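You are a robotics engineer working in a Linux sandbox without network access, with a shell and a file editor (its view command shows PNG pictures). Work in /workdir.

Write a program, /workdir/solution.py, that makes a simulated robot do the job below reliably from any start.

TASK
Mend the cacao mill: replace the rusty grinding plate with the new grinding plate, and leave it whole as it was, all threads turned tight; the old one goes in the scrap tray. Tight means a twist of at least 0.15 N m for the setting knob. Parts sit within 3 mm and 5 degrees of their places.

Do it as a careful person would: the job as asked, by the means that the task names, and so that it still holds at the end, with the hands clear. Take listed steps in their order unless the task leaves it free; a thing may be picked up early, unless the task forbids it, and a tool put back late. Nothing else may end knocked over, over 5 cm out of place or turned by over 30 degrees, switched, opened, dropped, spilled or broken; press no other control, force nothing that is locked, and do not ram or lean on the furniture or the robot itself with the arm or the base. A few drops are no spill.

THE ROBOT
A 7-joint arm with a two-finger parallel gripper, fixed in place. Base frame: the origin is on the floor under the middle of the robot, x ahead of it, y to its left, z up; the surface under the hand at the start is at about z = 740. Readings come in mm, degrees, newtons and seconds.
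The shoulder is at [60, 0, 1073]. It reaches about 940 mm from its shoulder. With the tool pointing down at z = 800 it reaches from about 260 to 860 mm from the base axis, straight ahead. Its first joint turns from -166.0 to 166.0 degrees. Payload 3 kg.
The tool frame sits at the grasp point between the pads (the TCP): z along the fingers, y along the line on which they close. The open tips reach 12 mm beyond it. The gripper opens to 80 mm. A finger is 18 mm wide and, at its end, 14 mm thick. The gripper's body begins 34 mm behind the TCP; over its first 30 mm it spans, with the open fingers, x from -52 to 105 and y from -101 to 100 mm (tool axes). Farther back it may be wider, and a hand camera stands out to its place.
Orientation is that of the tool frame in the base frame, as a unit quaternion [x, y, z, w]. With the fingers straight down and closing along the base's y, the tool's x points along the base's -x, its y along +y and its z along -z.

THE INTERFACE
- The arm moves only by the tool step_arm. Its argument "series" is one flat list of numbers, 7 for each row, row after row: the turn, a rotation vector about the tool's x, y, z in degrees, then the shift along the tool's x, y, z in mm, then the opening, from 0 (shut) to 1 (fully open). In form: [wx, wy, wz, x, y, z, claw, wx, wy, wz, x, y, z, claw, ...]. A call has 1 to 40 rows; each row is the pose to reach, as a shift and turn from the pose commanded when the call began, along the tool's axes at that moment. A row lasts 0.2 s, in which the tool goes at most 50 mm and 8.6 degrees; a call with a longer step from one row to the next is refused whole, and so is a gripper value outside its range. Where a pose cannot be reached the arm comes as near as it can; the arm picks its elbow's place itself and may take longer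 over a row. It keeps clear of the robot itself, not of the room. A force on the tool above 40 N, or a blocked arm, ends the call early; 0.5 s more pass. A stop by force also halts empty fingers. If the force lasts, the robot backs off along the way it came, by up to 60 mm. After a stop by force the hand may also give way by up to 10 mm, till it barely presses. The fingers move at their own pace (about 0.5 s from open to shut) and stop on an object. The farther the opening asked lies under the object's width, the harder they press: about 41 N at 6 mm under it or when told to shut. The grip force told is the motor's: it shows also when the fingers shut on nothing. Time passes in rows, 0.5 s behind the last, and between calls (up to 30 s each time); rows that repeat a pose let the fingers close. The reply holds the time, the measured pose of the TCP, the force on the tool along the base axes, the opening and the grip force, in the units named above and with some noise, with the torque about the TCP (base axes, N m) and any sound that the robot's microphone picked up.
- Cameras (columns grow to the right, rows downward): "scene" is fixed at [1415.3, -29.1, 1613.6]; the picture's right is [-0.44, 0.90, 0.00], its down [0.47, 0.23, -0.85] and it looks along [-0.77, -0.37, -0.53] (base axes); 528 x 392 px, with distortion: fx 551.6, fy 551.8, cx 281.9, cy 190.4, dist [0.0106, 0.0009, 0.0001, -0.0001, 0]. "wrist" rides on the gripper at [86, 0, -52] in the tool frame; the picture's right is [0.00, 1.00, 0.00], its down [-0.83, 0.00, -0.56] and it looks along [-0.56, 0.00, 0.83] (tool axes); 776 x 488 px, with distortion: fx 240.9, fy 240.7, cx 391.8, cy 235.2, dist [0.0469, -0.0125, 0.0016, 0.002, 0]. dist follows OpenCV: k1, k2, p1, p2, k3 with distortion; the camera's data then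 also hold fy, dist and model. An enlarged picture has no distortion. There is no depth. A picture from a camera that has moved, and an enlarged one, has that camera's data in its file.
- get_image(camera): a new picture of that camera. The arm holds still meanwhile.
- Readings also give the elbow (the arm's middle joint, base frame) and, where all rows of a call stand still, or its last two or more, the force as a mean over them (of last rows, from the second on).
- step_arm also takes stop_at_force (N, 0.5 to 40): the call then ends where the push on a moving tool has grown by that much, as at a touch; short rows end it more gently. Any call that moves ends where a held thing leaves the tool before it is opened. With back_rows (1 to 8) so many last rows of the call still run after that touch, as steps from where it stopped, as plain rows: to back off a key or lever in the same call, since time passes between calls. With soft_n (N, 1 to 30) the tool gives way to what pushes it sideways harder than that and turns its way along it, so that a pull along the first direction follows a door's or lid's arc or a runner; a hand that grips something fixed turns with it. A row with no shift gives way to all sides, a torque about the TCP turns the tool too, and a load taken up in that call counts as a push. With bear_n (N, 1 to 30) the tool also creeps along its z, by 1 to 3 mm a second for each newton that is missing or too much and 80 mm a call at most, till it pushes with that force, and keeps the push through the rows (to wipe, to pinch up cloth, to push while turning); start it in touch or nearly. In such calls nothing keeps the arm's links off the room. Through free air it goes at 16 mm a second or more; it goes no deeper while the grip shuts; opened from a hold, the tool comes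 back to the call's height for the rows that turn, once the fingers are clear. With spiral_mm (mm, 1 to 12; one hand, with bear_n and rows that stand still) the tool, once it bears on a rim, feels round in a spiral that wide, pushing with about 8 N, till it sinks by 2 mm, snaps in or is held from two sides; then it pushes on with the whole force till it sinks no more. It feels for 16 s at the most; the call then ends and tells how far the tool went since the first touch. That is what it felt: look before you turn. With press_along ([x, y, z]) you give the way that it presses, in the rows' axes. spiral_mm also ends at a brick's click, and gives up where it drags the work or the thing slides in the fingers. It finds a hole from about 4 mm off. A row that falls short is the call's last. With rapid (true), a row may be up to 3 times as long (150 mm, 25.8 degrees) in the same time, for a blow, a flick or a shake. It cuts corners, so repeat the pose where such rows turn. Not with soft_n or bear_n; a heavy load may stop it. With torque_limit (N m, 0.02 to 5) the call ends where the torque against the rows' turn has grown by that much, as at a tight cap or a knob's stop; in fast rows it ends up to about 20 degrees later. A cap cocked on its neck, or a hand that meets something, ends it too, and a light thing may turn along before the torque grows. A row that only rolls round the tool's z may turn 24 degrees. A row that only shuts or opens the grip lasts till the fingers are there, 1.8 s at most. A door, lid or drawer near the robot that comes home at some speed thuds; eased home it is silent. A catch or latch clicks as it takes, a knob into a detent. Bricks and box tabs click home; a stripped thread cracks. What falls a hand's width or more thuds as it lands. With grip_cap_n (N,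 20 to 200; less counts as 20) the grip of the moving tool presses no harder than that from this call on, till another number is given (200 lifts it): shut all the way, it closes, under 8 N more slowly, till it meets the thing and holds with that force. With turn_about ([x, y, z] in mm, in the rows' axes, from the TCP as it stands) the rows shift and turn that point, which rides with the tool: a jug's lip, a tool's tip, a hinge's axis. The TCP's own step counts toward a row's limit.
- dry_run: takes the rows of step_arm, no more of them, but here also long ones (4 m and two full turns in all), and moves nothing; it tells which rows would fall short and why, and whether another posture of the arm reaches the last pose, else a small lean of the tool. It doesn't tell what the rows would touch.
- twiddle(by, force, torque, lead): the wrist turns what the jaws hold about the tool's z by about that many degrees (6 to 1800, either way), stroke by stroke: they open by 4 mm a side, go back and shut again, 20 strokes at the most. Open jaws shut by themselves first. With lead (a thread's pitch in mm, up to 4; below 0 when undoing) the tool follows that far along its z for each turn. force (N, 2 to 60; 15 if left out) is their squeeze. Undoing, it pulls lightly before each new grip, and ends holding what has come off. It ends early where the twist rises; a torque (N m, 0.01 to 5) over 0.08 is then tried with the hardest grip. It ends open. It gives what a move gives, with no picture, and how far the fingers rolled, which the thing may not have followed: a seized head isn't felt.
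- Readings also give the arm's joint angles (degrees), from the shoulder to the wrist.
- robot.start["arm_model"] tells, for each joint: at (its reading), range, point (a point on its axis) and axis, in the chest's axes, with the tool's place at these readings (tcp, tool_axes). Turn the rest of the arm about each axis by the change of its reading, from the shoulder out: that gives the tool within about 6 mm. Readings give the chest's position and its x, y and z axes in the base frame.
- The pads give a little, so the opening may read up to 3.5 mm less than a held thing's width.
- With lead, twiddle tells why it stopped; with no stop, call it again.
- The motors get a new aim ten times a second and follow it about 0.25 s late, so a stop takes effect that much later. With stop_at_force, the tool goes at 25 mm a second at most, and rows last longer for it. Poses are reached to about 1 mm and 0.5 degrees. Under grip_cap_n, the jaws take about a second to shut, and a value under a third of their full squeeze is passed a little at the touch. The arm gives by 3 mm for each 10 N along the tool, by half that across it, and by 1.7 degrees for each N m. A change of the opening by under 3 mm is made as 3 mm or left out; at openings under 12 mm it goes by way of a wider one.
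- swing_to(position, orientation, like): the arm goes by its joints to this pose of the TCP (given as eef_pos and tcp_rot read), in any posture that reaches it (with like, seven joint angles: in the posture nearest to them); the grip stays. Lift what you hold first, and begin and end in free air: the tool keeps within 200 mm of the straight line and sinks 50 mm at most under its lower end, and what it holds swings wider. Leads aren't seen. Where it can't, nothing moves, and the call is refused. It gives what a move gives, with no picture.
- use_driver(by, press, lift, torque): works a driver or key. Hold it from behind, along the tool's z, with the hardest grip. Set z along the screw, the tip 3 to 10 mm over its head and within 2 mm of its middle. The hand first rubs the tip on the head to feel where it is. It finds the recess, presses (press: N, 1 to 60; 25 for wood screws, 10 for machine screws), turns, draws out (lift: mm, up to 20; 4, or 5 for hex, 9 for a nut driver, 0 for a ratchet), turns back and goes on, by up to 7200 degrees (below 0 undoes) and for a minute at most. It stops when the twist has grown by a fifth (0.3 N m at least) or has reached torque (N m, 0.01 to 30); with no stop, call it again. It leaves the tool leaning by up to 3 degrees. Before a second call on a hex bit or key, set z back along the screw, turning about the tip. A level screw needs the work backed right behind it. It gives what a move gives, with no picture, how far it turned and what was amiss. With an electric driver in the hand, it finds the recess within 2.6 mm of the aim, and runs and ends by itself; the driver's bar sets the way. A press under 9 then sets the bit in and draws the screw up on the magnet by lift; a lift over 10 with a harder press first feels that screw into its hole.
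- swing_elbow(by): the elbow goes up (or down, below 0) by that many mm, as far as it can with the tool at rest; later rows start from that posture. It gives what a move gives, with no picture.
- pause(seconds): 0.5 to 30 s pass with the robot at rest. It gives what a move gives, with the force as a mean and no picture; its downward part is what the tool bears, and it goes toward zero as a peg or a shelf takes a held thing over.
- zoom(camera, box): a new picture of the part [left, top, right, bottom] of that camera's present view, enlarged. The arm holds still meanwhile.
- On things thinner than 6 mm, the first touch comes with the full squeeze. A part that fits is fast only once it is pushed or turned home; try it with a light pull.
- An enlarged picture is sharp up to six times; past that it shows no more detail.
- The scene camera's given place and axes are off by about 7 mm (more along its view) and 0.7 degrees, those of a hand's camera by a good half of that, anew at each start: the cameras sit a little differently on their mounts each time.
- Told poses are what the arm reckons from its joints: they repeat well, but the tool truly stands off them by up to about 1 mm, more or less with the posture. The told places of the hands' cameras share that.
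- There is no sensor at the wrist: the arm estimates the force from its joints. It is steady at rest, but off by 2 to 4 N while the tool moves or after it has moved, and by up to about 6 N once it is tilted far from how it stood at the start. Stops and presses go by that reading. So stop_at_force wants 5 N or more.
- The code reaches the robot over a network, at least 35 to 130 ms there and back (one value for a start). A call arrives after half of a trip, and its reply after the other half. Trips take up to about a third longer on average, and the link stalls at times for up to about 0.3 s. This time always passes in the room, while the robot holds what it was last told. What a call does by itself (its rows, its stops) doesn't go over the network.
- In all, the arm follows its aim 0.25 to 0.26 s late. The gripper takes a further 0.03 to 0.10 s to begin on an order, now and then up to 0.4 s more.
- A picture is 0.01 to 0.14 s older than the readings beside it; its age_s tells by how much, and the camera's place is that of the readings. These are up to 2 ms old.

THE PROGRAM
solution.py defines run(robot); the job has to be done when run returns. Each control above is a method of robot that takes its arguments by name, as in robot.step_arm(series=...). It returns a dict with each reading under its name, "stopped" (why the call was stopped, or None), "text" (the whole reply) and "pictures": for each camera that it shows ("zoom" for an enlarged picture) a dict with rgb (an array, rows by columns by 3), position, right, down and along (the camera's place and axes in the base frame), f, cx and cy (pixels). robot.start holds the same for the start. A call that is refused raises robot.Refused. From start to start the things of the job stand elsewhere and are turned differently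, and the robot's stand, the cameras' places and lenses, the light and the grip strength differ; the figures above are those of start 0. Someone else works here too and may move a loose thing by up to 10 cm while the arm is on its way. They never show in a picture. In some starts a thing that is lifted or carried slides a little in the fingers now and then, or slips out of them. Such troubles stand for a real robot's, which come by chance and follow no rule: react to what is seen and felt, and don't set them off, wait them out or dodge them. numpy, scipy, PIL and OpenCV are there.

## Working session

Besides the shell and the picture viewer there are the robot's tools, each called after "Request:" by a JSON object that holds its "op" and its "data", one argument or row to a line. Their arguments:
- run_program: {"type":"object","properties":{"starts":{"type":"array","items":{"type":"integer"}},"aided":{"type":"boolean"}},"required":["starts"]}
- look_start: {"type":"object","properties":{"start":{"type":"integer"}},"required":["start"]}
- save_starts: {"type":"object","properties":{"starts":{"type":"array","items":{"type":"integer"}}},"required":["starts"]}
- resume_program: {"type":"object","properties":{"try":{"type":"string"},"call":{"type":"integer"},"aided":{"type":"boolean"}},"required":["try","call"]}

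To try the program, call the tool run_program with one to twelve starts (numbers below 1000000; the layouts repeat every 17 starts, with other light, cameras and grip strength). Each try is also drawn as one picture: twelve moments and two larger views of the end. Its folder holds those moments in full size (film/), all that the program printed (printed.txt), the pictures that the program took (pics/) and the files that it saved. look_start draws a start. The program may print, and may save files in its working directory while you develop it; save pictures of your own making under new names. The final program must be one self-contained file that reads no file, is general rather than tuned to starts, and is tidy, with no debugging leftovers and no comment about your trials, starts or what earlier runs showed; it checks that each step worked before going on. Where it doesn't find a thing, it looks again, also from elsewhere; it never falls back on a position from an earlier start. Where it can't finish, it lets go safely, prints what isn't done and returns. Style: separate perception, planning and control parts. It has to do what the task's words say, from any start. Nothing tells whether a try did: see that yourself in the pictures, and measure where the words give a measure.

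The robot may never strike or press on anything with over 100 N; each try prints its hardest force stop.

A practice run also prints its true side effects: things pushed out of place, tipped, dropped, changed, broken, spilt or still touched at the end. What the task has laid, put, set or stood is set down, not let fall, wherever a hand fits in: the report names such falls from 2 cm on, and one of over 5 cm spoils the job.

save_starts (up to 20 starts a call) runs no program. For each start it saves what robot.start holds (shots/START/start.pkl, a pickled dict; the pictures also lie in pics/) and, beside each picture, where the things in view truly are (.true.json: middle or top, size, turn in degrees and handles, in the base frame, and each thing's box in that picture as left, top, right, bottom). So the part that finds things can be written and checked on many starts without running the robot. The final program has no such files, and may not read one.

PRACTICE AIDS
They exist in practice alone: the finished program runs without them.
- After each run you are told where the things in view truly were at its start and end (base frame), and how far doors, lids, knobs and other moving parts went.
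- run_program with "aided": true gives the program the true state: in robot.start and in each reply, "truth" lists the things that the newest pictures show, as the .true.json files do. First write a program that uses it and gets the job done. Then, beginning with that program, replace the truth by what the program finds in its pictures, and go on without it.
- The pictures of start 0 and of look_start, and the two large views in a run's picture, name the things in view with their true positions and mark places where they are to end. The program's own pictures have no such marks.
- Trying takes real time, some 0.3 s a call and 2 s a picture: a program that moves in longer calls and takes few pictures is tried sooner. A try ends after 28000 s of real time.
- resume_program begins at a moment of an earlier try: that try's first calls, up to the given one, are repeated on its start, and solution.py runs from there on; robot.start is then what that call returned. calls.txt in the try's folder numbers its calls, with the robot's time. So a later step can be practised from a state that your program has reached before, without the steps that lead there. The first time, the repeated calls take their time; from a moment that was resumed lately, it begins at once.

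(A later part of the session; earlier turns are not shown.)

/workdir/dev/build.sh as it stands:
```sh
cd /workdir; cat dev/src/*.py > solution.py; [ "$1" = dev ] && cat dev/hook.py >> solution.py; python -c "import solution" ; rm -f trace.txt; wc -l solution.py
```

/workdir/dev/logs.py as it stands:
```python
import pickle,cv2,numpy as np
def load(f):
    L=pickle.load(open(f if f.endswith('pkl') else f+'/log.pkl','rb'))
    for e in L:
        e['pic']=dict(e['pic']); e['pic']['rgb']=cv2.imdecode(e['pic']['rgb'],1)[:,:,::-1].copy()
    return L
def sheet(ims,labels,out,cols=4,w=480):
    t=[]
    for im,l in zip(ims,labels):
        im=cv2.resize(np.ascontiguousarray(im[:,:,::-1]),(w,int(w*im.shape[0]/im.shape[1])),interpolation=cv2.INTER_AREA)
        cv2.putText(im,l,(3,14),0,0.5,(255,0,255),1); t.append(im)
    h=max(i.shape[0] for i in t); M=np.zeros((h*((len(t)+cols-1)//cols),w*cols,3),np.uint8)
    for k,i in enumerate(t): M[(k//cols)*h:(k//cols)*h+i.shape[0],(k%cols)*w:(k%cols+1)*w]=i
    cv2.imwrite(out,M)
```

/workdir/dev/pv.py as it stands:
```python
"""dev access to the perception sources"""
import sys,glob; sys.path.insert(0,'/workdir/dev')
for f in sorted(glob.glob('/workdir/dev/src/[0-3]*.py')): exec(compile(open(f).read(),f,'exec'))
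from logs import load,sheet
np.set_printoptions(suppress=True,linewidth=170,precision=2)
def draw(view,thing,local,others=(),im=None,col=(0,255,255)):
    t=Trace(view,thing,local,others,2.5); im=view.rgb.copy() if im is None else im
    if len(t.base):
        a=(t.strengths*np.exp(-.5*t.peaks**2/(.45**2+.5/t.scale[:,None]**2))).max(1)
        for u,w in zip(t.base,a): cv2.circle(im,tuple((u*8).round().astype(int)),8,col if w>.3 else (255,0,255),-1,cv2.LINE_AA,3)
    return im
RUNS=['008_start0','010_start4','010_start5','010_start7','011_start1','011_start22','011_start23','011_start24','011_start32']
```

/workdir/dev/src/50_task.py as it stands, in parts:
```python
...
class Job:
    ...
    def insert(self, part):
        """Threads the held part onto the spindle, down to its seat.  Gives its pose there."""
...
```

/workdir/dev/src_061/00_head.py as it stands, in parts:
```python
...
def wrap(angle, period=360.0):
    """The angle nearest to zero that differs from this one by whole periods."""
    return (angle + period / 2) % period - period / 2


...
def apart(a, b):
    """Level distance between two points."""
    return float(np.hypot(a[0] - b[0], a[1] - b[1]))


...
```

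View /workdir/runs/063_start510/film.png

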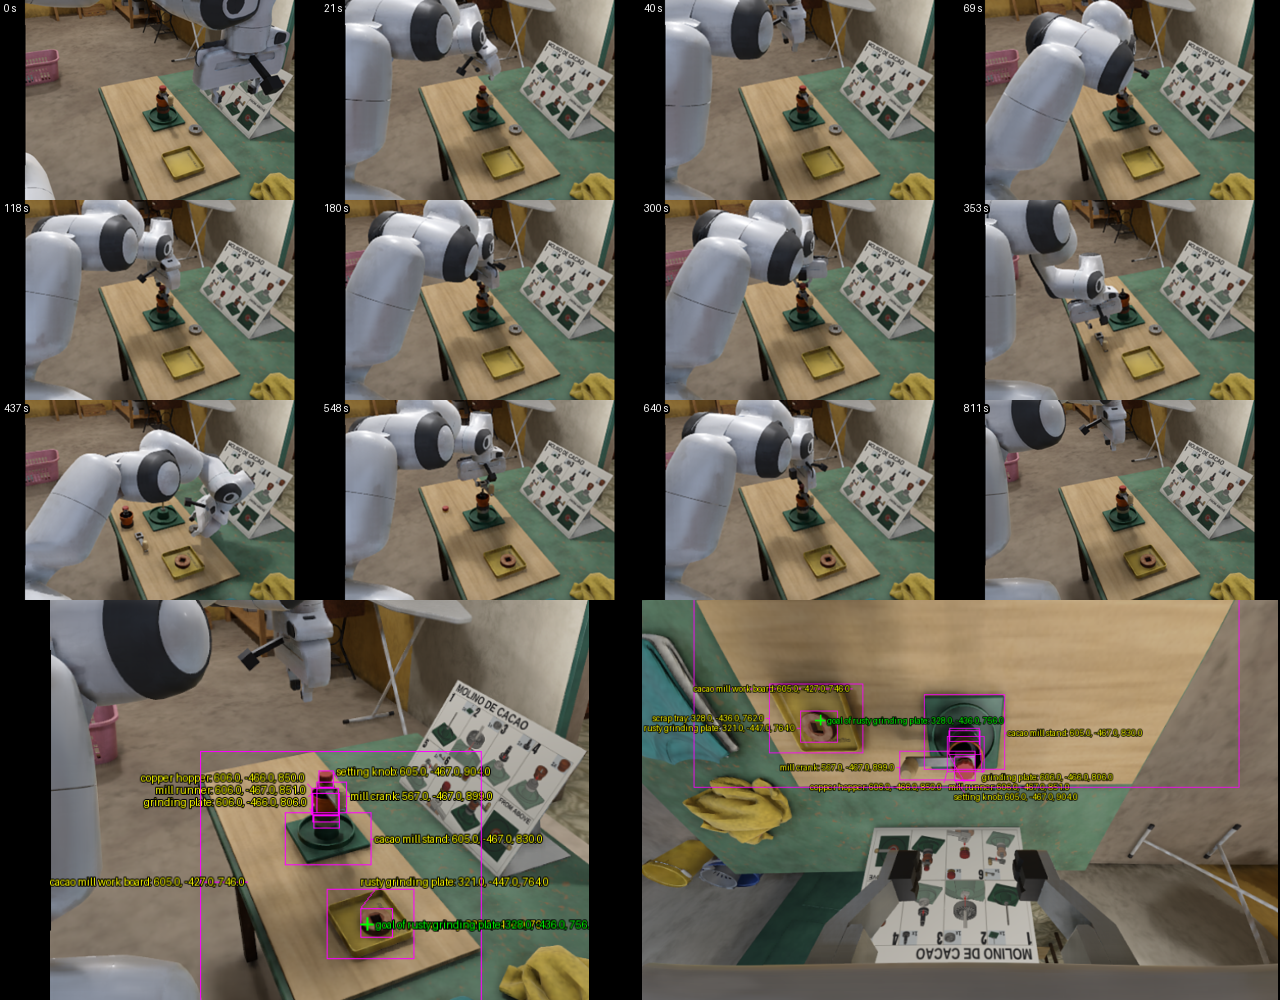

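```bash
cd /workdir; cat > dev/creep.py <<'E'
import sys; sys.path.insert(0,'/workdir/dev')
from tr import *
np.set_printoptions(suppress=True,precision=1,linewidth=200)
for d in sorted(sum((glob.glob('/workdir/runs/%s*'%a) for a in sys.argv[1:]),[])):
    try: st,rec=pickle.load(open(d+'/rec.pkl','rb'))
    except Exception: continue
    S=[(n,t) for n,k,r in rec for t in r.get('truth',[]) if t['name']=='cacao mill stand']
    if not S: continue
    c=np.array([[*t['centre'][:2],t['yaw']] for n,t in S]); c-=c[0]; c[:,2]=wrap(c[:,2])
    w=[]; prev=None
    for n,k,r in rec:
        if n=='twiddle' and not r['stopped']: w.append((k['by'],apart(prev['eef_pos'],r['eef_pos']),r['joint angles'][3]))
        if 'eef_pos' in r: prev=r
    w=np.array(w)
    print(d[14:],'%2d'%(int(d.split('start')[1])%17),'end',c[-1],'max',np.abs(c).max(0),'wander off %.1f on %.1f max %.1f'%(w[w[:,0]<0,1].mean(),w[w[:,0]>0,1].mean() if (w[:,0]>0).any() else 0,w[:,1].max()),'elbow %d'%w[:,2].mean())
E
python dev/creep.py 054 061 062 063; python - <<'E'
import pickle,glob
st,rec=pickle.load(open(glob.glob('/workdir/runs/063*515')[0]+'/rec.pkl','rb'))
print([r['text'] for n,k,r in rec if n=='twiddle'][-3])
E
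```

```text
054_start410  2 end [-1.  0.  0.] max [1. 0. 0.] wander off 0.8 on 1.4 max 2.0 elbow 91
054_start411  3 end [1. 0. 0.] max [1. 0. 0.] wander off 1.1 on 1.9 max 2.1 elbow 73
054_start412  4 end [1. 0. 0.] max [1. 0. 0.] wander off 0.8 on 1.0 max 1.3 elbow 73
054_start413  5 end [0. 0. 0.] max [0. 1. 0.] wander off 0.9 on 1.7 max 3.1 elbow 43
054_start414  6 end [0. 0. 0.] max [0. 0. 0.] wander off 0.8 on 0.5 max 1.2 elbow 68
054_start415  7 end [1. 0. 0.] max [1. 0. 0.] wander off 1.2 on 1.8 max 2.1 elbow 79
054_start416  8 end [-1. -2.  0.] max [1. 2. 0.] wander off 1.1 on 0.6 max 2.3 elbow 101
054_start417  9 end [0. 0. 0.] max [0. 0. 0.] wander off 0.8 on 0.8 max 1.2 elbow 73
054_start418 10 end [0. 0. 0.] max [0. 0. 0.] wander off 1.3 on 1.1 max 2.0 elbow 81
054_start419 11 end [-1. -1. -1.] max [1. 1. 1.] wander off 2.0 on 0.7 max 3.3 elbow 45
054_start420 12 end [0. 0. 0.] max [0. 0. 0.] wander off 0.8 on 2.1 max 2.2 elbow 80
054_start421 13 end [0. 1. 0.] max [0. 1. 0.] wander off 1.6 on 1.4 max 2.5 elbow 83
061_start422 14 end [0. 0. 0.] max [0. 0. 0.] wander off 2.6 on 0.6 max 3.4 elbow 88
061_start423 15 end [0. 0. 0.] max [0. 0. 0.] wander off 2.1 on 2.2 max 3.7 elbow 45
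061_start424 16 end [0. 0. 0.] max [0. 0. 0.] wander off 0.9 on 1.8 max 1.9 elbow 60
061_start425  0 end [0. 0. 0.] max [0. 0. 0.] wander off 0.5 on 1.6 max 2.3 elbow 83
061_start426  1 end [0. 0. 0.] max [0. 0. 0.] wander off 1.4 on 0.6 max 1.7 elbow 79
061_start427  2 end [0. 0. 0.] max [0. 0. 0.] wander off 0.9 on 0.9 max 1.4 elbow 92
061_start428  3 end [0. 0. 0.] max [0. 0. 0.] wander off 1.7 on 2.0 max 2.3 elbow 73
061_start429  4 end [1. 0. 0.] max [1. 0. 0.] wander off 0.8 on 0.9 max 1.1 elbow 73
061_start430  5 end [-1.  0.  0.] max [1. 1. 0.] wander off 0.7 on 3.2 max 6.3 elbow 43
061_start431  6 end [-1.  0.  0.] max [1. 0. 0.] wander off 0.8 on 0.8 max 1.7 elbow 68
061_start432  7 end [0. 0. 0.] max [0. 0. 0.] wander off 0.5 on 1.4 max 2.0 elbow 79
061_start433  8 end [0. 0. 0.] max [0. 0. 0.] wander off 1.0 on 2.7 max 3.1 elbow 100
062_start434  9 end [0. 0. 0.] max [0. 0. 0.] wander off 1.9 on 0.6 max 2.3 elbow 73
062_start435 10 end [0. 0. 0.] max [0. 0. 0.] wander off 2.8 on 0.8 max 3.0 elbow 81
062_start436 11 end [0. 0. 0.] max [0. 0. 0.] wander off 0.8 on 1.5 max 2.1 elbow 45
062_start437 12 end [ 0. -1.  0.] max [0. 1. 0.] wander off 1.9 on 1.3 max 2.8 elbow 80
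062_start438 13 end [0. 0. 0.] max [0. 0. 0.] wander off 0.7 on 1.9 max 2.8 elbow 83
062_start439 14 end [0. 0. 0.] max [0. 0. 0.] wander off 0.8 on 1.7 max 2.3 elbow 88
062_start440 15 end [-1.  0.  0.] max [1. 1. 0.] wander off 1.4 on 1.0 max 2.5 elbow 44
062_start443  1 end [0. 0. 0.] max [0. 0. 0.] wander off 0.9 on 0.9 max 1.5 elbow 79
062_start448  6 end [0. 0. 0.] max [0. 0. 0.] wander off 0.7 on 1.1 max 1.9 elbow 68
062_start460  1 end [0. 0. 0.] max [0. 0. 0.] wander off 0.7 on 0.0 max 1.2 elbow 79
062_start465  6 end [ 0. -1.  0.] max [0. 1. 0.] wander off 1.3 on 0.8 max 1.6 elbow 68
062_start477  1 end [0. 0. 0.] max [0. 0. 0.] wander off 0.9 on 0.7 max 1.7 elbow 80
063_start510  0 end [0. 0. 0.] max [0. 0. 0.] wander off 1.2 on 1.1 max 1.9 elbow 83
063_start511  1 end [0. 0. 0.] max [0. 0. 0.] wander off 1.3 on 0.7 max 1.8 elbow 79
063_start513  3 end [0. 0. 0.] max [0. 0. 0.] wander off 2.2 on 0.6 max 2.7 elbow 73
063_start514  4 end [0. 0. 0.] max [0. 0. 0.] wander off 1.3 on 1.1 max 2.2 elbow 73
063_start515  5 end [ 5. -7. -5.] max [5. 7. 5.] wander off 0.7 on 3.4 max 5.3 elbow 43
063_start516  6 end [0. 0. 0.] max [0. 0. 0.] wander off 1.1 on 0.5 max 1.8 elbow 68
063_start518  8 end [0. 0. 0.] max [0. 0. 0.] wander off 1.0 on 1.2 max 2.4 elbow 100
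063_start519  9 end [1. 0. 0.] max [1. 0. 0.] wander off 1.6 on 0.8 max 2.2 elbow 73
063_start520 10 end [0. 0. 0.] max [0. 0. 0.] wander off 0.9 on 1.1 max 1.6 elbow 81
063_start521 11 end [0. 0. 0.] max [0. 0. 0.] wander off 0.4 on 1.1 max 1.9 elbow 44
063_start523 13 end [0. 0. 0.] max [0. 0. 0.] wander off 1.6 on 1.3 max 2.2 elbow 83
063_start525 15 end [0. 0. 0.] max [0. 1. 0.] wander off 1.5 on 1.2 max 2.4 elbow 45
t: 922.7
eef_pos: [516.6, 648.8, 917.7]
tcp_rot: [-0.043, 0.999, 0.003, 0.0]
ft_force: [-0.2, 0.5, 1.4]
mean force: [2.12, 2.45, 0.38]
wrist_torque: [0.07, -0.02, 0.05]
opening: 41.6
finger_force: 0.0
joint angles: [54.1, 59.1, 1.4, 48.8, -1.0, 71.7, 50.2]
elbow: [242.0, 255.0, 1163.9]
chest position: [0.1, 0.0, 1073.0]
chest axes: [[1.0, 0.0, 0.0], [0.0, 1.0, 0.0], [0.0, 0.0, 1.0]]
fingers rolled: 360.0
strokes: 3
```

```bash
cd /workdir; diff -r dev/src_061 dev/src; awk 'length>100' dev/src/*.py; sh dev/build.sh; grep -n 'truth\|open(\|pickle\|import ' solution.py; python -m pyflakes solution.py 2>&1 | head; cp -r dev/src dev/src_063
```

```text
diff -r dev/src_061/10_things.py dev/src/10_things.py
6a7
> TRAY_OPENING = 66.0     # frees a plate, yet fits between the tray's walls
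diff -r dev/src_061/30_planning.py dev/src/30_planning.py
27c27
<         balls = [(3, elbow + side * hinge, 62) for side in (-40, 40)]
---
>         balls = [(3, elbow + side * hinge, 62) for side in (-65, 0, 65)]
148a149
>     AWKWARD = 12.0          # the cost from which a plate is better laid down and taken afresh
169a171,175
>     def elbow_sags(self, joints, pose):
>         """Whether the arm has come near something that it would clear better with its elbow up."""
>         gap, planned = self.arm_gaps(np.vstack([joints, self.kinematics.solve([pose])[0]]))
>         return gap < min(90, planned - 8)
> 
233,235c239
< 
<         # A plate that lies awkwardly is better laid down afresh first.
<         limit = 12 if part is NEW_PLATE and not self.bench.on_spindle(at) else np.inf
---
>         limit = self.AWKWARD if part is NEW_PLATE and not self.bench.on_spindle(at) else np.inf
243a248,254
> 
>         @functools.cache
>         def leaning(lean):
>             """The cost of a lean; the rusty plate has to reach the tray with it."""
>             hold, cost = Pose.hand((0, 0, height), 0, lean).inverse(), math.hypot(1, lean / 10)
>             return cost + (min(self.tray_places(hold)[1].min(), 30) if part is OLD_PLATE else 0)
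> 
255c266
<                         costs.append(cost + short + math.hypot(1, lean / 10) + abs(roll) / 3)
---
>                         costs.append(cost + short + leaning(lean) + abs(roll) / 3)
321c332
<         costs = excess(70 - gap, 25) + excess(50 - edge, 20)
---
>         costs = excess(70 - gap, 25) + excess(50 - edge, 20) + excess(reach - 765, 14)
330,331c341,342
<     def tray_place(self, part, now, hold, opening):
<         """The best place in the tray for the held part; or None."""
---
>     def tray_places(self, hold):
>         """Places for the rusty plate in the tray, with their costs for this hold on it."""
336,338c347,354
<         costs = self.handling(part, places, hands, opening) + self.effort(hands, now)
<         costs += [apart(place.p, tray.p) / 20 for place in places]
<         return places[int(costs.argmin())] if np.isfinite(costs).any() else None
---
>         costs = self.handling(OLD_PLATE, places, hands, TRAY_OPENING)
>         return places, costs + [apart(place.p, tray.p) / 20 for place in places]
> 
>     def tray_place(self, now, hold):
>         """The best place in the tray for the held rusty plate; or None."""
>         places, costs = self.tray_places(hold)
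>         costs += self.effort([place @ hold.inverse() for place in places], now)
>         return places[int(costs.argmin())] if costs.min() < self.AWKWARD else None
diff -r dev/src_061/40_control.py dev/src/40_control.py
92a93,96
>     def raise_elbow(self):
>         with contextlib.suppress(self.robot.Refused):
>             self.read(self.robot.swing_elbow(by=60))
> 
diff -r dev/src_061/50_task.py dev/src/50_task.py
11d10
<     TRAY_OPENING = 66.0     # frees a plate, yet fits between the tray's walls
105c104
<             place = self.planner.tray_place(OLD_PLATE, arm.pose, arm.hold, self.TRAY_OPENING)
---
>             place = self.planner.tray_place(arm.pose, arm.hold)
108c107
<                 raise Trouble("the tray is out of reach with this grip")
---
>                 raise Trouble("the rusty plate needs a new grip to reach the tray")
112c111
<                 self.set_down(place.shifted(bench.where[TRAY].p - tray.p), self.TRAY_OPENING)
---
>                 self.set_down(place.shifted(bench.where[TRAY].p - tray.p), TRAY_OPENING)
307a307,308
>         if self.planner.elbow_sags(arm.joints, goal):
>             arm.raise_elbow()
318c319
<             arm.jaws(max(arm.opening, self.TRAY_OPENING))
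---
>             arm.jaws(max(arm.opening, TRAY_OPENING))
2188 solution.py
12:import contextlib
13:import functools
14:import itertools
15:import math
16:from dataclasses import dataclass, replace
18:import cv2
19:import numpy as np
20:from scipy.spatial import ConvexHull
21:from scipy.spatial.transform import Rotation
python3.13: No module named pyflakes
```

Request:
{"op": "run_program", "data": {
  "starts": [600,601,602,603,604,605,606,607,608,609,610,611]
}}

```text
start 600: the program ran to its end; ended at 862 s after 403 calls; force stops 0; side effects: none; picture: runs/064_start600/film.png
truly, at the start (base frame, mm): grinding plate middle [650.0, 492.0, 758.0], turned 13.0 degrees; mill runner middle [517.0, 655.0, 851.0], turned -90.0 degrees; copper hopper middle [517.0, 655.0, 850.0], turned -90.0 degrees; mill crank middle [517.0, 615.0, 898.0], turned -90.0 degrees; setting knob middle [517.0, 655.0, 905.0], turned -90.0 degrees; rusty grinding plate middle [517.0, 655.0, 806.0], turned -90.0 degrees; scrap top [477.0, 375.0, 756.0], turned -90.0 degrees; scrap tray middle [477.0, 375.0, 762.0], turned -90.0 degrees; folded teal t-shirt middle [463.0, 82.0, 771.0], turned -89.0 degrees; folded white t-shirt middle [461.0, 85.0, 750.0], turned -91.0 degrees
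truly, at the end (base frame, mm): grinding plate middle [518.0, 653.0, 806.0], turned 89.0 degrees; mill runner middle [518.0, 652.0, 851.0], turned -90.0 degrees; copper hopper middle [517.0, 652.0, 850.0], turned -90.0 degrees; mill crank middle [516.0, 613.0, 899.0], turned -92.0 degrees; setting knob middle [518.0, 653.0, 904.0], turned -115.0 degrees; rusty grinding plate middle [477.0, 390.0, 764.0], turned -140.0 degrees; scrap top [477.0, 375.0, 756.0], turned -90.0 degrees; cacao mill stand middle [518.0, 653.0, 830.0], turned -91.0 degrees; cacao mill work board middle [477.0, 655.0, 746.0], turned -90.0 degrees; scrap tray middle [477.0, 375.0, 762.0], turned -90.0 degrees
Done: find the mill, the tray and the new plate
Done: unscrew the setting knob
Done: take off the crank
Done: take off the runner and hopper
Done: put the rusty plate in the scrap tray
Setback: the new plate slipped out of the fingers
Done: fit the new plate
Done: fit the runner and hopper
Done: fit the crank
Done: screw the setting knob tight
Done: see that the rusty plate is still in the tray

start 601: the program ran to its end; ended at 776 s after 373 calls; force stops 0; side effects: none; picture: runs/064_start601/film.png
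truly, at the start (base frame, mm): grinding plate middle [462.0, 527.0, 760.0], turned -168.0 degrees; mill runner middle [699.0, 409.0, 851.0], turned 135.0 degrees; copper hopper middle [699.0, 409.0, 850.0], turned 135.0 degrees; mill crank middle [670.0, 437.0, 898.0], turned 135.0 degrees; setting knob middle [699.0, 409.0, 905.0], turned 135.0 degrees; rusty grinding plate middle [699.0, 409.0, 806.0], turned 135.0 degrees; scrap top [529.0, 635.0, 756.0], turned 135.0 degrees; yellow t-shirt middle [169.0, 665.0, 768.0], its own corners (two of the hem, then the upper outer ends) [[226.0, 697.0, 742.0], [144.0, 739.0, 742.0], [104.0, 736.0, 741.0], [258.0, 638.0, 741.0]], the middle of its top edge [84.0, 610.0, 742.0], 20% lying open
truly, at the end (base frame, mm): grinding plate middle [698.0, 409.0, 806.0], turned -45.0 degrees; mill runner middle [698.0, 408.0, 851.0], turned 136.0 degrees; copper hopper middle [698.0, 407.0, 850.0], turned 136.0 degrees; mill crank middle [671.0, 435.0, 899.0], turned 134.0 degrees; setting knob middle [698.0, 408.0, 904.0], turned -57.0 degrees; rusty grinding plate middle [516.0, 645.0, 764.0], turned 160.0 degrees; scrap top [529.0, 635.0, 756.0], turned 135.0 degrees; cacao mill stand middle [698.0, 408.0, 830.0], turned 135.0 degrees; cacao mill work board middle [727.0, 437.0, 746.0], turned 135.0 degrees; leaflet middle [479.0, 147.0, 873.0], turned 143.0 degrees; scrap tray middle [529.0, 635.0, 762.0], turned 135.0 degrees
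Done: find the mill, the tray and the new plate
Done: unscrew the setting knob
Done: take off the crank
Done: take off the runner and hopper
Done: put the rusty plate in the scrap tray
Done: fit the new plate
Done: fit the runner and hopper
Done: fit the crank
Done: screw the setting knob tight
Done: see that the rusty plate is still in the tray

start 602: the program ran to its end; ended at 810 s after 379 calls; force stops 0; side effects: none; picture: runs/064_start602/film.png
truly, at the start (base frame, mm): grinding plate middle [737.0, 449.0, 760.0], turned -161.0 degrees; mill runner middle [503.0, 581.0, 851.0], turned -45.0 degrees; copper hopper middle [503.0, 581.0, 850.0], turned -45.0 degrees; mill crank middle [532.0, 553.0, 898.0], turned -45.0 degrees; setting knob middle [503.0, 581.0, 905.0], turned -45.0 degrees; rusty grinding plate middle [503.0, 581.0, 806.0], turned -45.0 degrees; scrap top [673.0, 355.0, 756.0], turned -45.0 degrees
truly, at the end (base frame, mm): grinding plate middle [504.0, 581.0, 806.0], turned 135.0 degrees; mill runner middle [504.0, 581.0, 851.0], turned -44.0 degrees; copper hopper middle [504.0, 581.0, 850.0], turned -44.0 degrees; mill crank middle [531.0, 553.0, 899.0], turned -46.0 degrees; setting knob middle [503.0, 581.0, 904.0], turned -44.0 degrees; rusty grinding plate middle [685.0, 343.0, 764.0], turned -60.0 degrees; scrap top [673.0, 355.0, 756.0], turned -45.0 degrees; cacao mill stand middle [503.0, 581.0, 830.0], turned -45.0 degrees; cacao mill work board middle [475.0, 553.0, 746.0], turned -45.0 degrees; scrap tray middle [673.0, 355.0, 762.0], turned -45.0 degrees
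Done: find the mill, the tray and the new plate
Done: unscrew the setting knob
Done: take off the crank
Done: take off the runner and hopper
Done: put the rusty plate in the scrap tray
Done: fit the new plate
Done: fit the runner and hopper
Done: fit the crank
Done: screw the setting knob tight
Done: see that the rusty plate is still in the tray

start 603: the program ran to its end; ended at 782 s after 361 calls; force stops 0; side effects: none; picture: runs/064_start603/film.png
truly, at the start (base frame, mm): grinding plate middle [370.0, 575.0, 760.0], turned 169.0 degrees; mill runner middle [150.0, 652.0, 851.0], turned -45.0 degrees; copper hopper middle [150.0, 652.0, 850.0], turned -45.0 degrees; mill crank middle [178.0, 624.0, 898.0], turned -45.0 degrees; setting knob middle [150.0, 652.0, 905.0], turned -45.0 degrees; rusty grinding plate middle [150.0, 652.0, 806.0], turned -45.0 degrees; scrap top [320.0, 426.0, 756.0], turned -45.0 degrees
truly, at the end (base frame, mm): grinding plate middle [149.0, 653.0, 806.0], turned -135.0 degrees; mill runner middle [150.0, 651.0, 851.0], turned -43.0 degrees; copper hopper middle [150.0, 651.0, 850.0], turned -43.0 degrees; mill crank middle [178.0, 624.0, 899.0], turned -45.0 degrees; setting knob middle [149.0, 652.0, 904.0], turned 119.0 degrees; rusty grinding plate middle [307.0, 437.0, 764.0], turned -40.0 degrees; scrap top [319.0, 426.0, 756.0], turned -45.0 degrees; cacao mill stand middle [149.0, 652.0, 830.0], turned -45.0 degrees; cacao mill work board middle [121.0, 624.0, 746.0], turned -45.0 degrees; scrap tray middle [319.0, 426.0, 762.0], turned -45.0 degrees
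Done: find the mill, the tray and the new plate
Done: unscrew the setting knob
Done: take off the crank
Done: take off the runner and hopper
Done: put the rusty plate in the scrap tray
Done: fit the new plate
Done: fit the runner and hopper
Done: fit the crank
Done: screw the setting knob tight
Done: see that the rusty plate is still in the tray

start 604: the program ran to its end; ended at 804 s after 362 calls; force stops 0; side effects: none; picture: runs/064_start604/film.png
truly, at the start (base frame, mm): grinding plate middle [687.0, -93.0, 760.0], turned 46.0 degrees; mill runner middle [793.0, 133.0, 851.0], turned -135.0 degrees; copper hopper middle [793.0, 133.0, 850.0], turned -135.0 degrees; mill crank middle [765.0, 105.0, 898.0], turned -135.0 degrees; setting knob middle [793.0, 133.0, 905.0], turned -135.0 degrees; rusty grinding plate middle [793.0, 133.0, 806.0], turned -135.0 degrees; scrap top [567.0, -37.0, 756.0], turned -135.0 degrees
truly, at the end (base frame, mm): grinding plate middle [794.0, 133.0, 806.0], turned 45.0 degrees; mill runner middle [793.0, 133.0, 851.0], turned -133.0 degrees; copper hopper middle [793.0, 133.0, 850.0], turned -133.0 degrees; mill crank middle [765.0, 105.0, 899.0], turned -135.0 degrees; setting knob middle [794.0, 133.0, 904.0], turned -104.0 degrees; rusty grinding plate middle [579.0, -25.0, 764.0], turned -170.0 degrees; scrap top [567.0, -37.0, 756.0], turned -135.0 degrees; cacao mill stand middle [794.0, 133.0, 830.0], turned -135.0 degrees; cacao mill work board middle [765.0, 161.0, 746.0], turned -135.0 degrees; leaflet middle [998.0, -9.0, 873.0], turned -137.0 degrees
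Done: find the mill, the tray and the new plate
Done: unscrew the setting knob
Done: take off the crank
Done: take off the runner and hopper
Done: put the rusty plate in the scrap tray
Done: fit the new plate
Done: fit the runner and hopper
Done: fit the crank
Done: screw the setting knob tight
Done: see that the rusty plate is still in the tray

start 605: the program ran to its end; ended at 780 s after 366 calls; force stops 0; side effects: none; picture: runs/064_start605/film.png
truly, at the start (base frame, mm): grinding plate middle [650.0, 174.0, 760.0], turned 161.0 degrees; mill runner middle [717.0, 305.0, 851.0], turned -90.0 degrees; copper hopper middle [717.0, 305.0, 850.0], turned -90.0 degrees; mill crank middle [717.0, 265.0, 898.0], turned -90.0 degrees; setting knob middle [717.0, 305.0, 905.0], turned -90.0 degrees; rusty grinding plate middle [717.0, 305.0, 806.0], turned -90.0 degrees; scrap top [764.0, 140.0, 756.0], turned 86.0 degrees
truly, at the end (base frame, mm): grinding plate middle [718.0, 305.0, 806.0], turned -179.0 degrees; mill runner middle [717.0, 305.0, 851.0], turned -90.0 degrees; copper hopper middle [718.0, 305.0, 850.0], turned -90.0 degrees; mill crank middle [716.0, 266.0, 899.0], turned -92.0 degrees; setting knob middle [717.0, 305.0, 904.0], turned 91.0 degrees; rusty grinding plate middle [764.0, 125.0, 764.0], turned 70.0 degrees; scrap top [764.0, 140.0, 756.0], turned 86.0 degrees; cacao mill stand middle [717.0, 305.0, 830.0], turned -90.0 degrees; cacao mill work board middle [677.0, 305.0, 746.0], turned -90.0 degrees; scrap tray middle [764.0, 140.0, 762.0], turned 86.0 degrees
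Done: find the mill, the tray and the new plate
Done: unscrew the setting knob
Done: take off the crank
Done: take off the runner and hopper
Done: put the rusty plate in the scrap tray
Done: fit the new plate
Done: fit the runner and hopper
Done: fit the crank
Done: screw the setting knob tight
Done: see that the rusty plate is still in the tray

start 606: the program ran to its end; ended at 776 s after 357 calls; force stops 0; side effects: none; picture: runs/064_start606/film.png
truly, at the start (base frame, mm): grinding plate middle [469.0, -568.0, 760.0], turned -136.0 degrees; mill runner middle [705.0, -467.0, 851.0], turned 180.0 degrees; copper hopper middle [705.0, -467.0, 850.0], turned 180.0 degrees; mill crank middle [665.0, -467.0, 898.0], turned -180.0 degrees; setting knob middle [705.0, -467.0, 905.0], turned -180.0 degrees; rusty grinding plate middle [705.0, -467.0, 806.0], turned 180.0 degrees; scrap top [425.0, -427.0, 756.0], turned -180.0 degrees; folded teal t-shirt middle [132.0, -413.0, 771.0], turned -179.0 degrees; folded white t-shirt middle [135.0, -411.0, 750.0], turned 179.0 degrees; scrap tray middle [425.0, -427.0, 762.0], turned -180.0 degrees
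truly, at the end (base frame, mm): grinding plate middle [705.0, -466.0, 806.0], turned -90.0 degrees; mill runner middle [705.0, -467.0, 851.0], turned -178.0 degrees; copper hopper middle [704.0, -466.0, 850.0], turned -178.0 degrees; mill crank middle [666.0, -466.0, 899.0], turned 179.0 degrees; setting knob middle [705.0, -467.0, 904.0], turned 151.0 degrees; rusty grinding plate middle [442.0, -426.0, 764.0], turned 110.0 degrees; scrap top [425.0, -427.0, 756.0], turned 180.0 degrees; cacao mill stand middle [705.0, -467.0, 830.0], turned 180.0 degrees; cacao mill work board middle [705.0, -427.0, 746.0], turned 180.0 degrees; scrap tray middle [425.0, -427.0, 762.0], turned 180.0 degrees
Done: find the mill, the tray and the new plate
Done: unscrew the setting knob
Done: take off the crank
Done: take off the runner and hopper
Done: put the rusty plate in the scrap tray
Done: fit the new plate
Done: fit the runner and hopper
Done: fit the crank
Done: screw the setting knob tight
Done: see that the rusty plate is still in the tray

start 607: the program ran to its end; ended at 776 s after 360 calls; force stops 0; side effects: none; picture: runs/064_start607/film.png
truly, at the start (base frame, mm): grinding plate middle [136.0, 629.0, 760.0], turned 111.0 degrees; mill runner middle [8.0, 723.0, 851.0], turned -45.0 degrees; copper hopper middle [8.0, 723.0, 850.0], turned -45.0 degrees; mill crank middle [37.0, 694.0, 898.0], turned -45.0 degrees; setting knob middle [8.0, 723.0, 905.0], turned -45.0 degrees; rusty grinding plate middle [8.0, 723.0, 806.0], turned -45.0 degrees; scrap top [178.0, 496.0, 756.0], turned -45.0 degrees; folded teal t-shirt middle [375.0, 279.0, 771.0], turned -44.0 degrees; folded white t-shirt middle [372.0, 280.0, 750.0],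 turned -46.0 degrees; scrap tray middle [178.0, 496.0, 762.0], turned -45.0 degrees; yellow t-shirt middle [538.0, 466.0, 768.0], its own corners (two of the hem, then the upper outer ends) [[481.0, 434.0, 742.0], [563.0, 393.0, 742.0], [603.0, 395.0, 741.0], [449.0, 493.0, 741.0]], the middle of its top edge [623.0, 522.0, 742.0], 20% lying open
truly, at the end (base frame, mm): grinding plate middle [8.0, 723.0, 806.0], turned 135.0 degrees; mill runner middle [9.0, 723.0, 851.0], turned -44.0 degrees; copper hopper middle [9.0, 723.0, 850.0], turned -44.0 degrees; mill crank middle [36.0, 695.0, 899.0], turned -46.0 degrees; setting knob middle [8.0, 723.0, 904.0], turned -24.0 degrees; rusty grinding plate middle [167.0, 510.0, 764.0], turned -90.0 degrees; scrap top [178.0, 497.0, 756.0], turned -45.0 degrees; cacao mill stand middle [8.0, 723.0, 830.0], turned -45.0 degrees; cacao mill work board middle [-20.0, 694.0, 746.0], turned -45.0 degrees
Done: find the mill, the tray and the new plate
Done: unscrew the setting knob
Done: take off the crank
Done: take off the runner and hopper
Done: put the rusty plate in the scrap tray
Done: fit the new plate
Done: fit the runner and hopper
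Done: fit the crank
Done: screw the setting knob tight
Done: see that the rusty plate is still in the tray

start 608: the program ran to its end; ended at 842 s after 396 calls; force stops 0; side effects: none; picture: runs/064_start608/film.png
truly, at the start (base frame, mm): grinding plate middle [438.0, -428.0, 760.0], turned -122.0 degrees; mill runner middle [605.0, -467.0, 851.0], turned -180.0 degrees; copper hopper middle [605.0, -467.0, 850.0], turned 180.0 degrees; mill crank middle [565.0, -467.0, 898.0], turned 180.0 degrees; setting knob middle [605.0, -467.0, 905.0], turned -180.0 degrees; rusty grinding plate middle [605.0, -467.0, 806.0], turned 180.0 degrees; scrap top [415.0, -580.0, 756.0], turned -151.0 degrees; folded teal t-shirt middle [32.0, -413.0, 771.0], turned -179.0 degrees; folded white t-shirt middle [35.0, -411.0, 750.0], turned 179.0 degrees
truly, at the end (base frame, mm): grinding plate middle [605.0, -468.0, 806.0], turned 0.0 degrees; mill runner middle [605.0, -467.0, 851.0], turned -178.0 degrees; copper hopper middle [604.0, -467.0, 850.0], turned -178.0 degrees; mill crank middle [566.0, -467.0, 899.0], turned 180.0 degrees; setting knob middle [605.0, -467.0, 904.0], turned -144.0 degrees; rusty grinding plate middle [429.0, -573.0, 764.0], turned -170.0 degrees; scrap top [415.0, -580.0, 756.0], turned -151.0 degrees; cacao mill stand middle [605.0, -467.0, 830.0], turned 180.0 degrees; cacao mill work board middle [605.0, -427.0, 746.0], turned -180.0 degrees; scrap tray middle [415.0, -580.0, 762.0], turned -151.0 degrees
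Done: find the mill, the tray and the new plate
Setback: the setting knob slipped out of the fingers
Done: unscrew the setting knob
Done: take off the crank
Done: take off the runner and hopper
Done: put the rusty plate in the scrap tray
Done: fit the new plate
Done: fit the runner and hopper
Done: fit the crank
Done: screw the setting knob tight
Done: see that the rusty plate is still in the tray

start 609: the program ran to its end; ended at 808 s after 392 calls; force stops 0; side effects: none; picture: runs/064_start609/film.png
truly, at the start (base frame, mm): grinding plate middle [766.0, -83.0, 757.0], turned 50.0 degrees; mill runner middle [758.0, 98.0, 851.0], turned -135.0 degrees; copper hopper middle [758.0, 98.0, 850.0], turned -135.0 degrees; mill crank middle [730.0, 69.0, 898.0], turned -135.0 degrees; setting knob middle [758.0, 98.0, 905.0], turned -135.0 degrees; rusty grinding plate middle [758.0, 98.0, 806.0], turned -135.0 degrees; scrap top [532.0, -72.0, 756.0], turned -135.0 degrees; scrap tray middle [532.0, -72.0, 762.0], turned -135.0 degrees
truly, at the end (base frame, mm): grinding plate middle [758.0, 98.0, 806.0], turned 45.0 degrees; mill runner middle [757.0, 97.0, 851.0], turned -134.0 degrees; copper hopper middle [757.0, 97.0, 850.0], turned -134.0 degrees; mill crank middle [729.0, 70.0, 899.0], turned -136.0 degrees; setting knob middle [758.0, 98.0, 904.0], turned -102.0 degrees; rusty grinding plate middle [543.0, -60.0, 764.0], turned -180.0 degrees; scrap top [532.0, -72.0, 756.0], turned -135.0 degrees; cacao mill stand middle [758.0, 98.0, 830.0], turned -135.0 degrees; cacao mill work board middle [730.0, 126.0, 746.0], turned -135.0 degrees; leaflet middle [884.0, -184.0, 873.0], turned -131.0 degrees
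Done: find the mill, the tray and the new plate
Done: unscrew the setting knob
Done: take off the crank
Done: take off the runner and hopper
Done: put the rusty plate in the scrap tray
Done: fit the new plate
Done: fit the runner and hopper
Done: fit the crank
Done: screw the setting knob tight
Done: see that the rusty plate is still in the tray

start 610: the program ran to its end; ended at 853 s after 399 calls; force stops 0; side effects: none; picture: runs/064_start610/film.png
truly, at the start (base frame, mm): grinding plate middle [570.0, -486.0, 760.0], turned 84.0 degrees; mill runner middle [705.0, -467.0, 851.0], turned 180.0 degrees; copper hopper middle [705.0, -467.0, 850.0], turned -180.0 degrees; mill crank middle [665.0, -467.0, 898.0], turned 180.0 degrees; setting knob middle [705.0, -467.0, 905.0], turned -180.0 degrees; rusty grinding plate middle [705.0, -467.0, 806.0], turned 180.0 degrees; scrap top [425.0, -427.0, 756.0], turned -180.0 degrees; scrap tray middle [425.0, -427.0, 762.0], turned -180.0 degrees; folded teal t-shirt middle [132.0, -413.0, 771.0], turned -179.0 degrees; folded white t-shirt middle [135.0, -411.0, 750.0], turned 179.0 degrees
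truly, at the end (base frame, mm): grinding plate middle [705.0, -466.0, 806.0], turned 90.0 degrees; mill runner middle [705.0, -467.0, 851.0], turned -179.0 degrees; copper hopper middle [706.0, -467.0, 850.0], turned -179.0 degrees; mill crank middle [666.0, -466.0, 899.0], turned 179.0 degrees; setting knob middle [705.0, -467.0, 904.0], turned 152.0 degrees; rusty grinding plate middle [426.0, -442.0, 764.0], turned 20.0 degrees; scrap top [425.0, -427.0, 756.0], turned 180.0 degrees; cacao mill stand middle [705.0, -467.0, 830.0], turned 180.0 degrees; cacao mill work board middle [705.0, -427.0, 746.0], turned -180.0 degrees; leaflet middle [651.0, -744.0, 873.0], turned 175.0 degrees; scrap tray middle [425.0, -427.0, 762.0], turned 180.0 degrees
Done: find the mill, the tray and the new plate
Done: unscrew the setting knob
Done: take off the crank
Done: take off the runner and hopper
Done: put the rusty plate in the scrap tray
Done: fit the new plate
Done: fit the runner and hopper
Done: fit the crank
Done: screw the setting knob tight
Done: see that the rusty plate is still in the tray

start 611: the program ran to its end; ended at 817 s after 368 calls; force stops 0; side effects: none; picture: runs/064_start611/film.png
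truly, at the start (base frame, mm): grinding plate middle [783.0, -74.0, 760.0], turned -179.0 degrees; mill runner middle [829.0, 98.0, 851.0], turned -135.0 degrees; copper hopper middle [829.0, 98.0, 850.0], turned -135.0 degrees; mill crank middle [800.0, 69.0, 898.0], turned -135.0 degrees; setting knob middle [829.0, 98.0, 905.0], turned -135.0 degrees; rusty grinding plate middle [829.0, 98.0, 806.0], turned -135.0 degrees; scrap top [602.0, -72.0, 756.0], turned -135.0 degrees
truly, at the end (base frame, mm): grinding plate middle [828.0, 98.0, 806.0], turned 136.0 degrees; mill runner middle [829.0, 97.0, 851.0], turned -134.0 degrees; copper hopper middle [829.0, 97.0, 850.0], turned -134.0 degrees; mill crank middle [801.0, 70.0, 899.0], turned -136.0 degrees; setting knob middle [829.0, 98.0, 904.0], turned -87.0 degrees; rusty grinding plate middle [614.0, -62.0, 764.0], turned 161.0 degrees; scrap top [603.0, -72.0, 756.0], turned -135.0 degrees; cacao mill stand middle [829.0, 98.0, 830.0], turned -135.0 degrees; cacao mill work board middle [800.0, 126.0, 746.0], turned -135.0 degrees; leaflet middle [977.0, -164.0, 873.0], turned -123.0 degrees; scrap tray middle [603.0, -72.0, 762.0], turned -135.0 degrees
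Done: find the mill, the tray and the new plate
Done: unscrew the setting knob
Done: take off the crank
Done: take off the runner and hopper
Done: put the rusty plate in the scrap tray
Done: fit the new plate
Done: fit the runner and hopper
Done: fit the crank
Done: screw the setting knob tight
Done: see that the rusty plate is still in the tray
```

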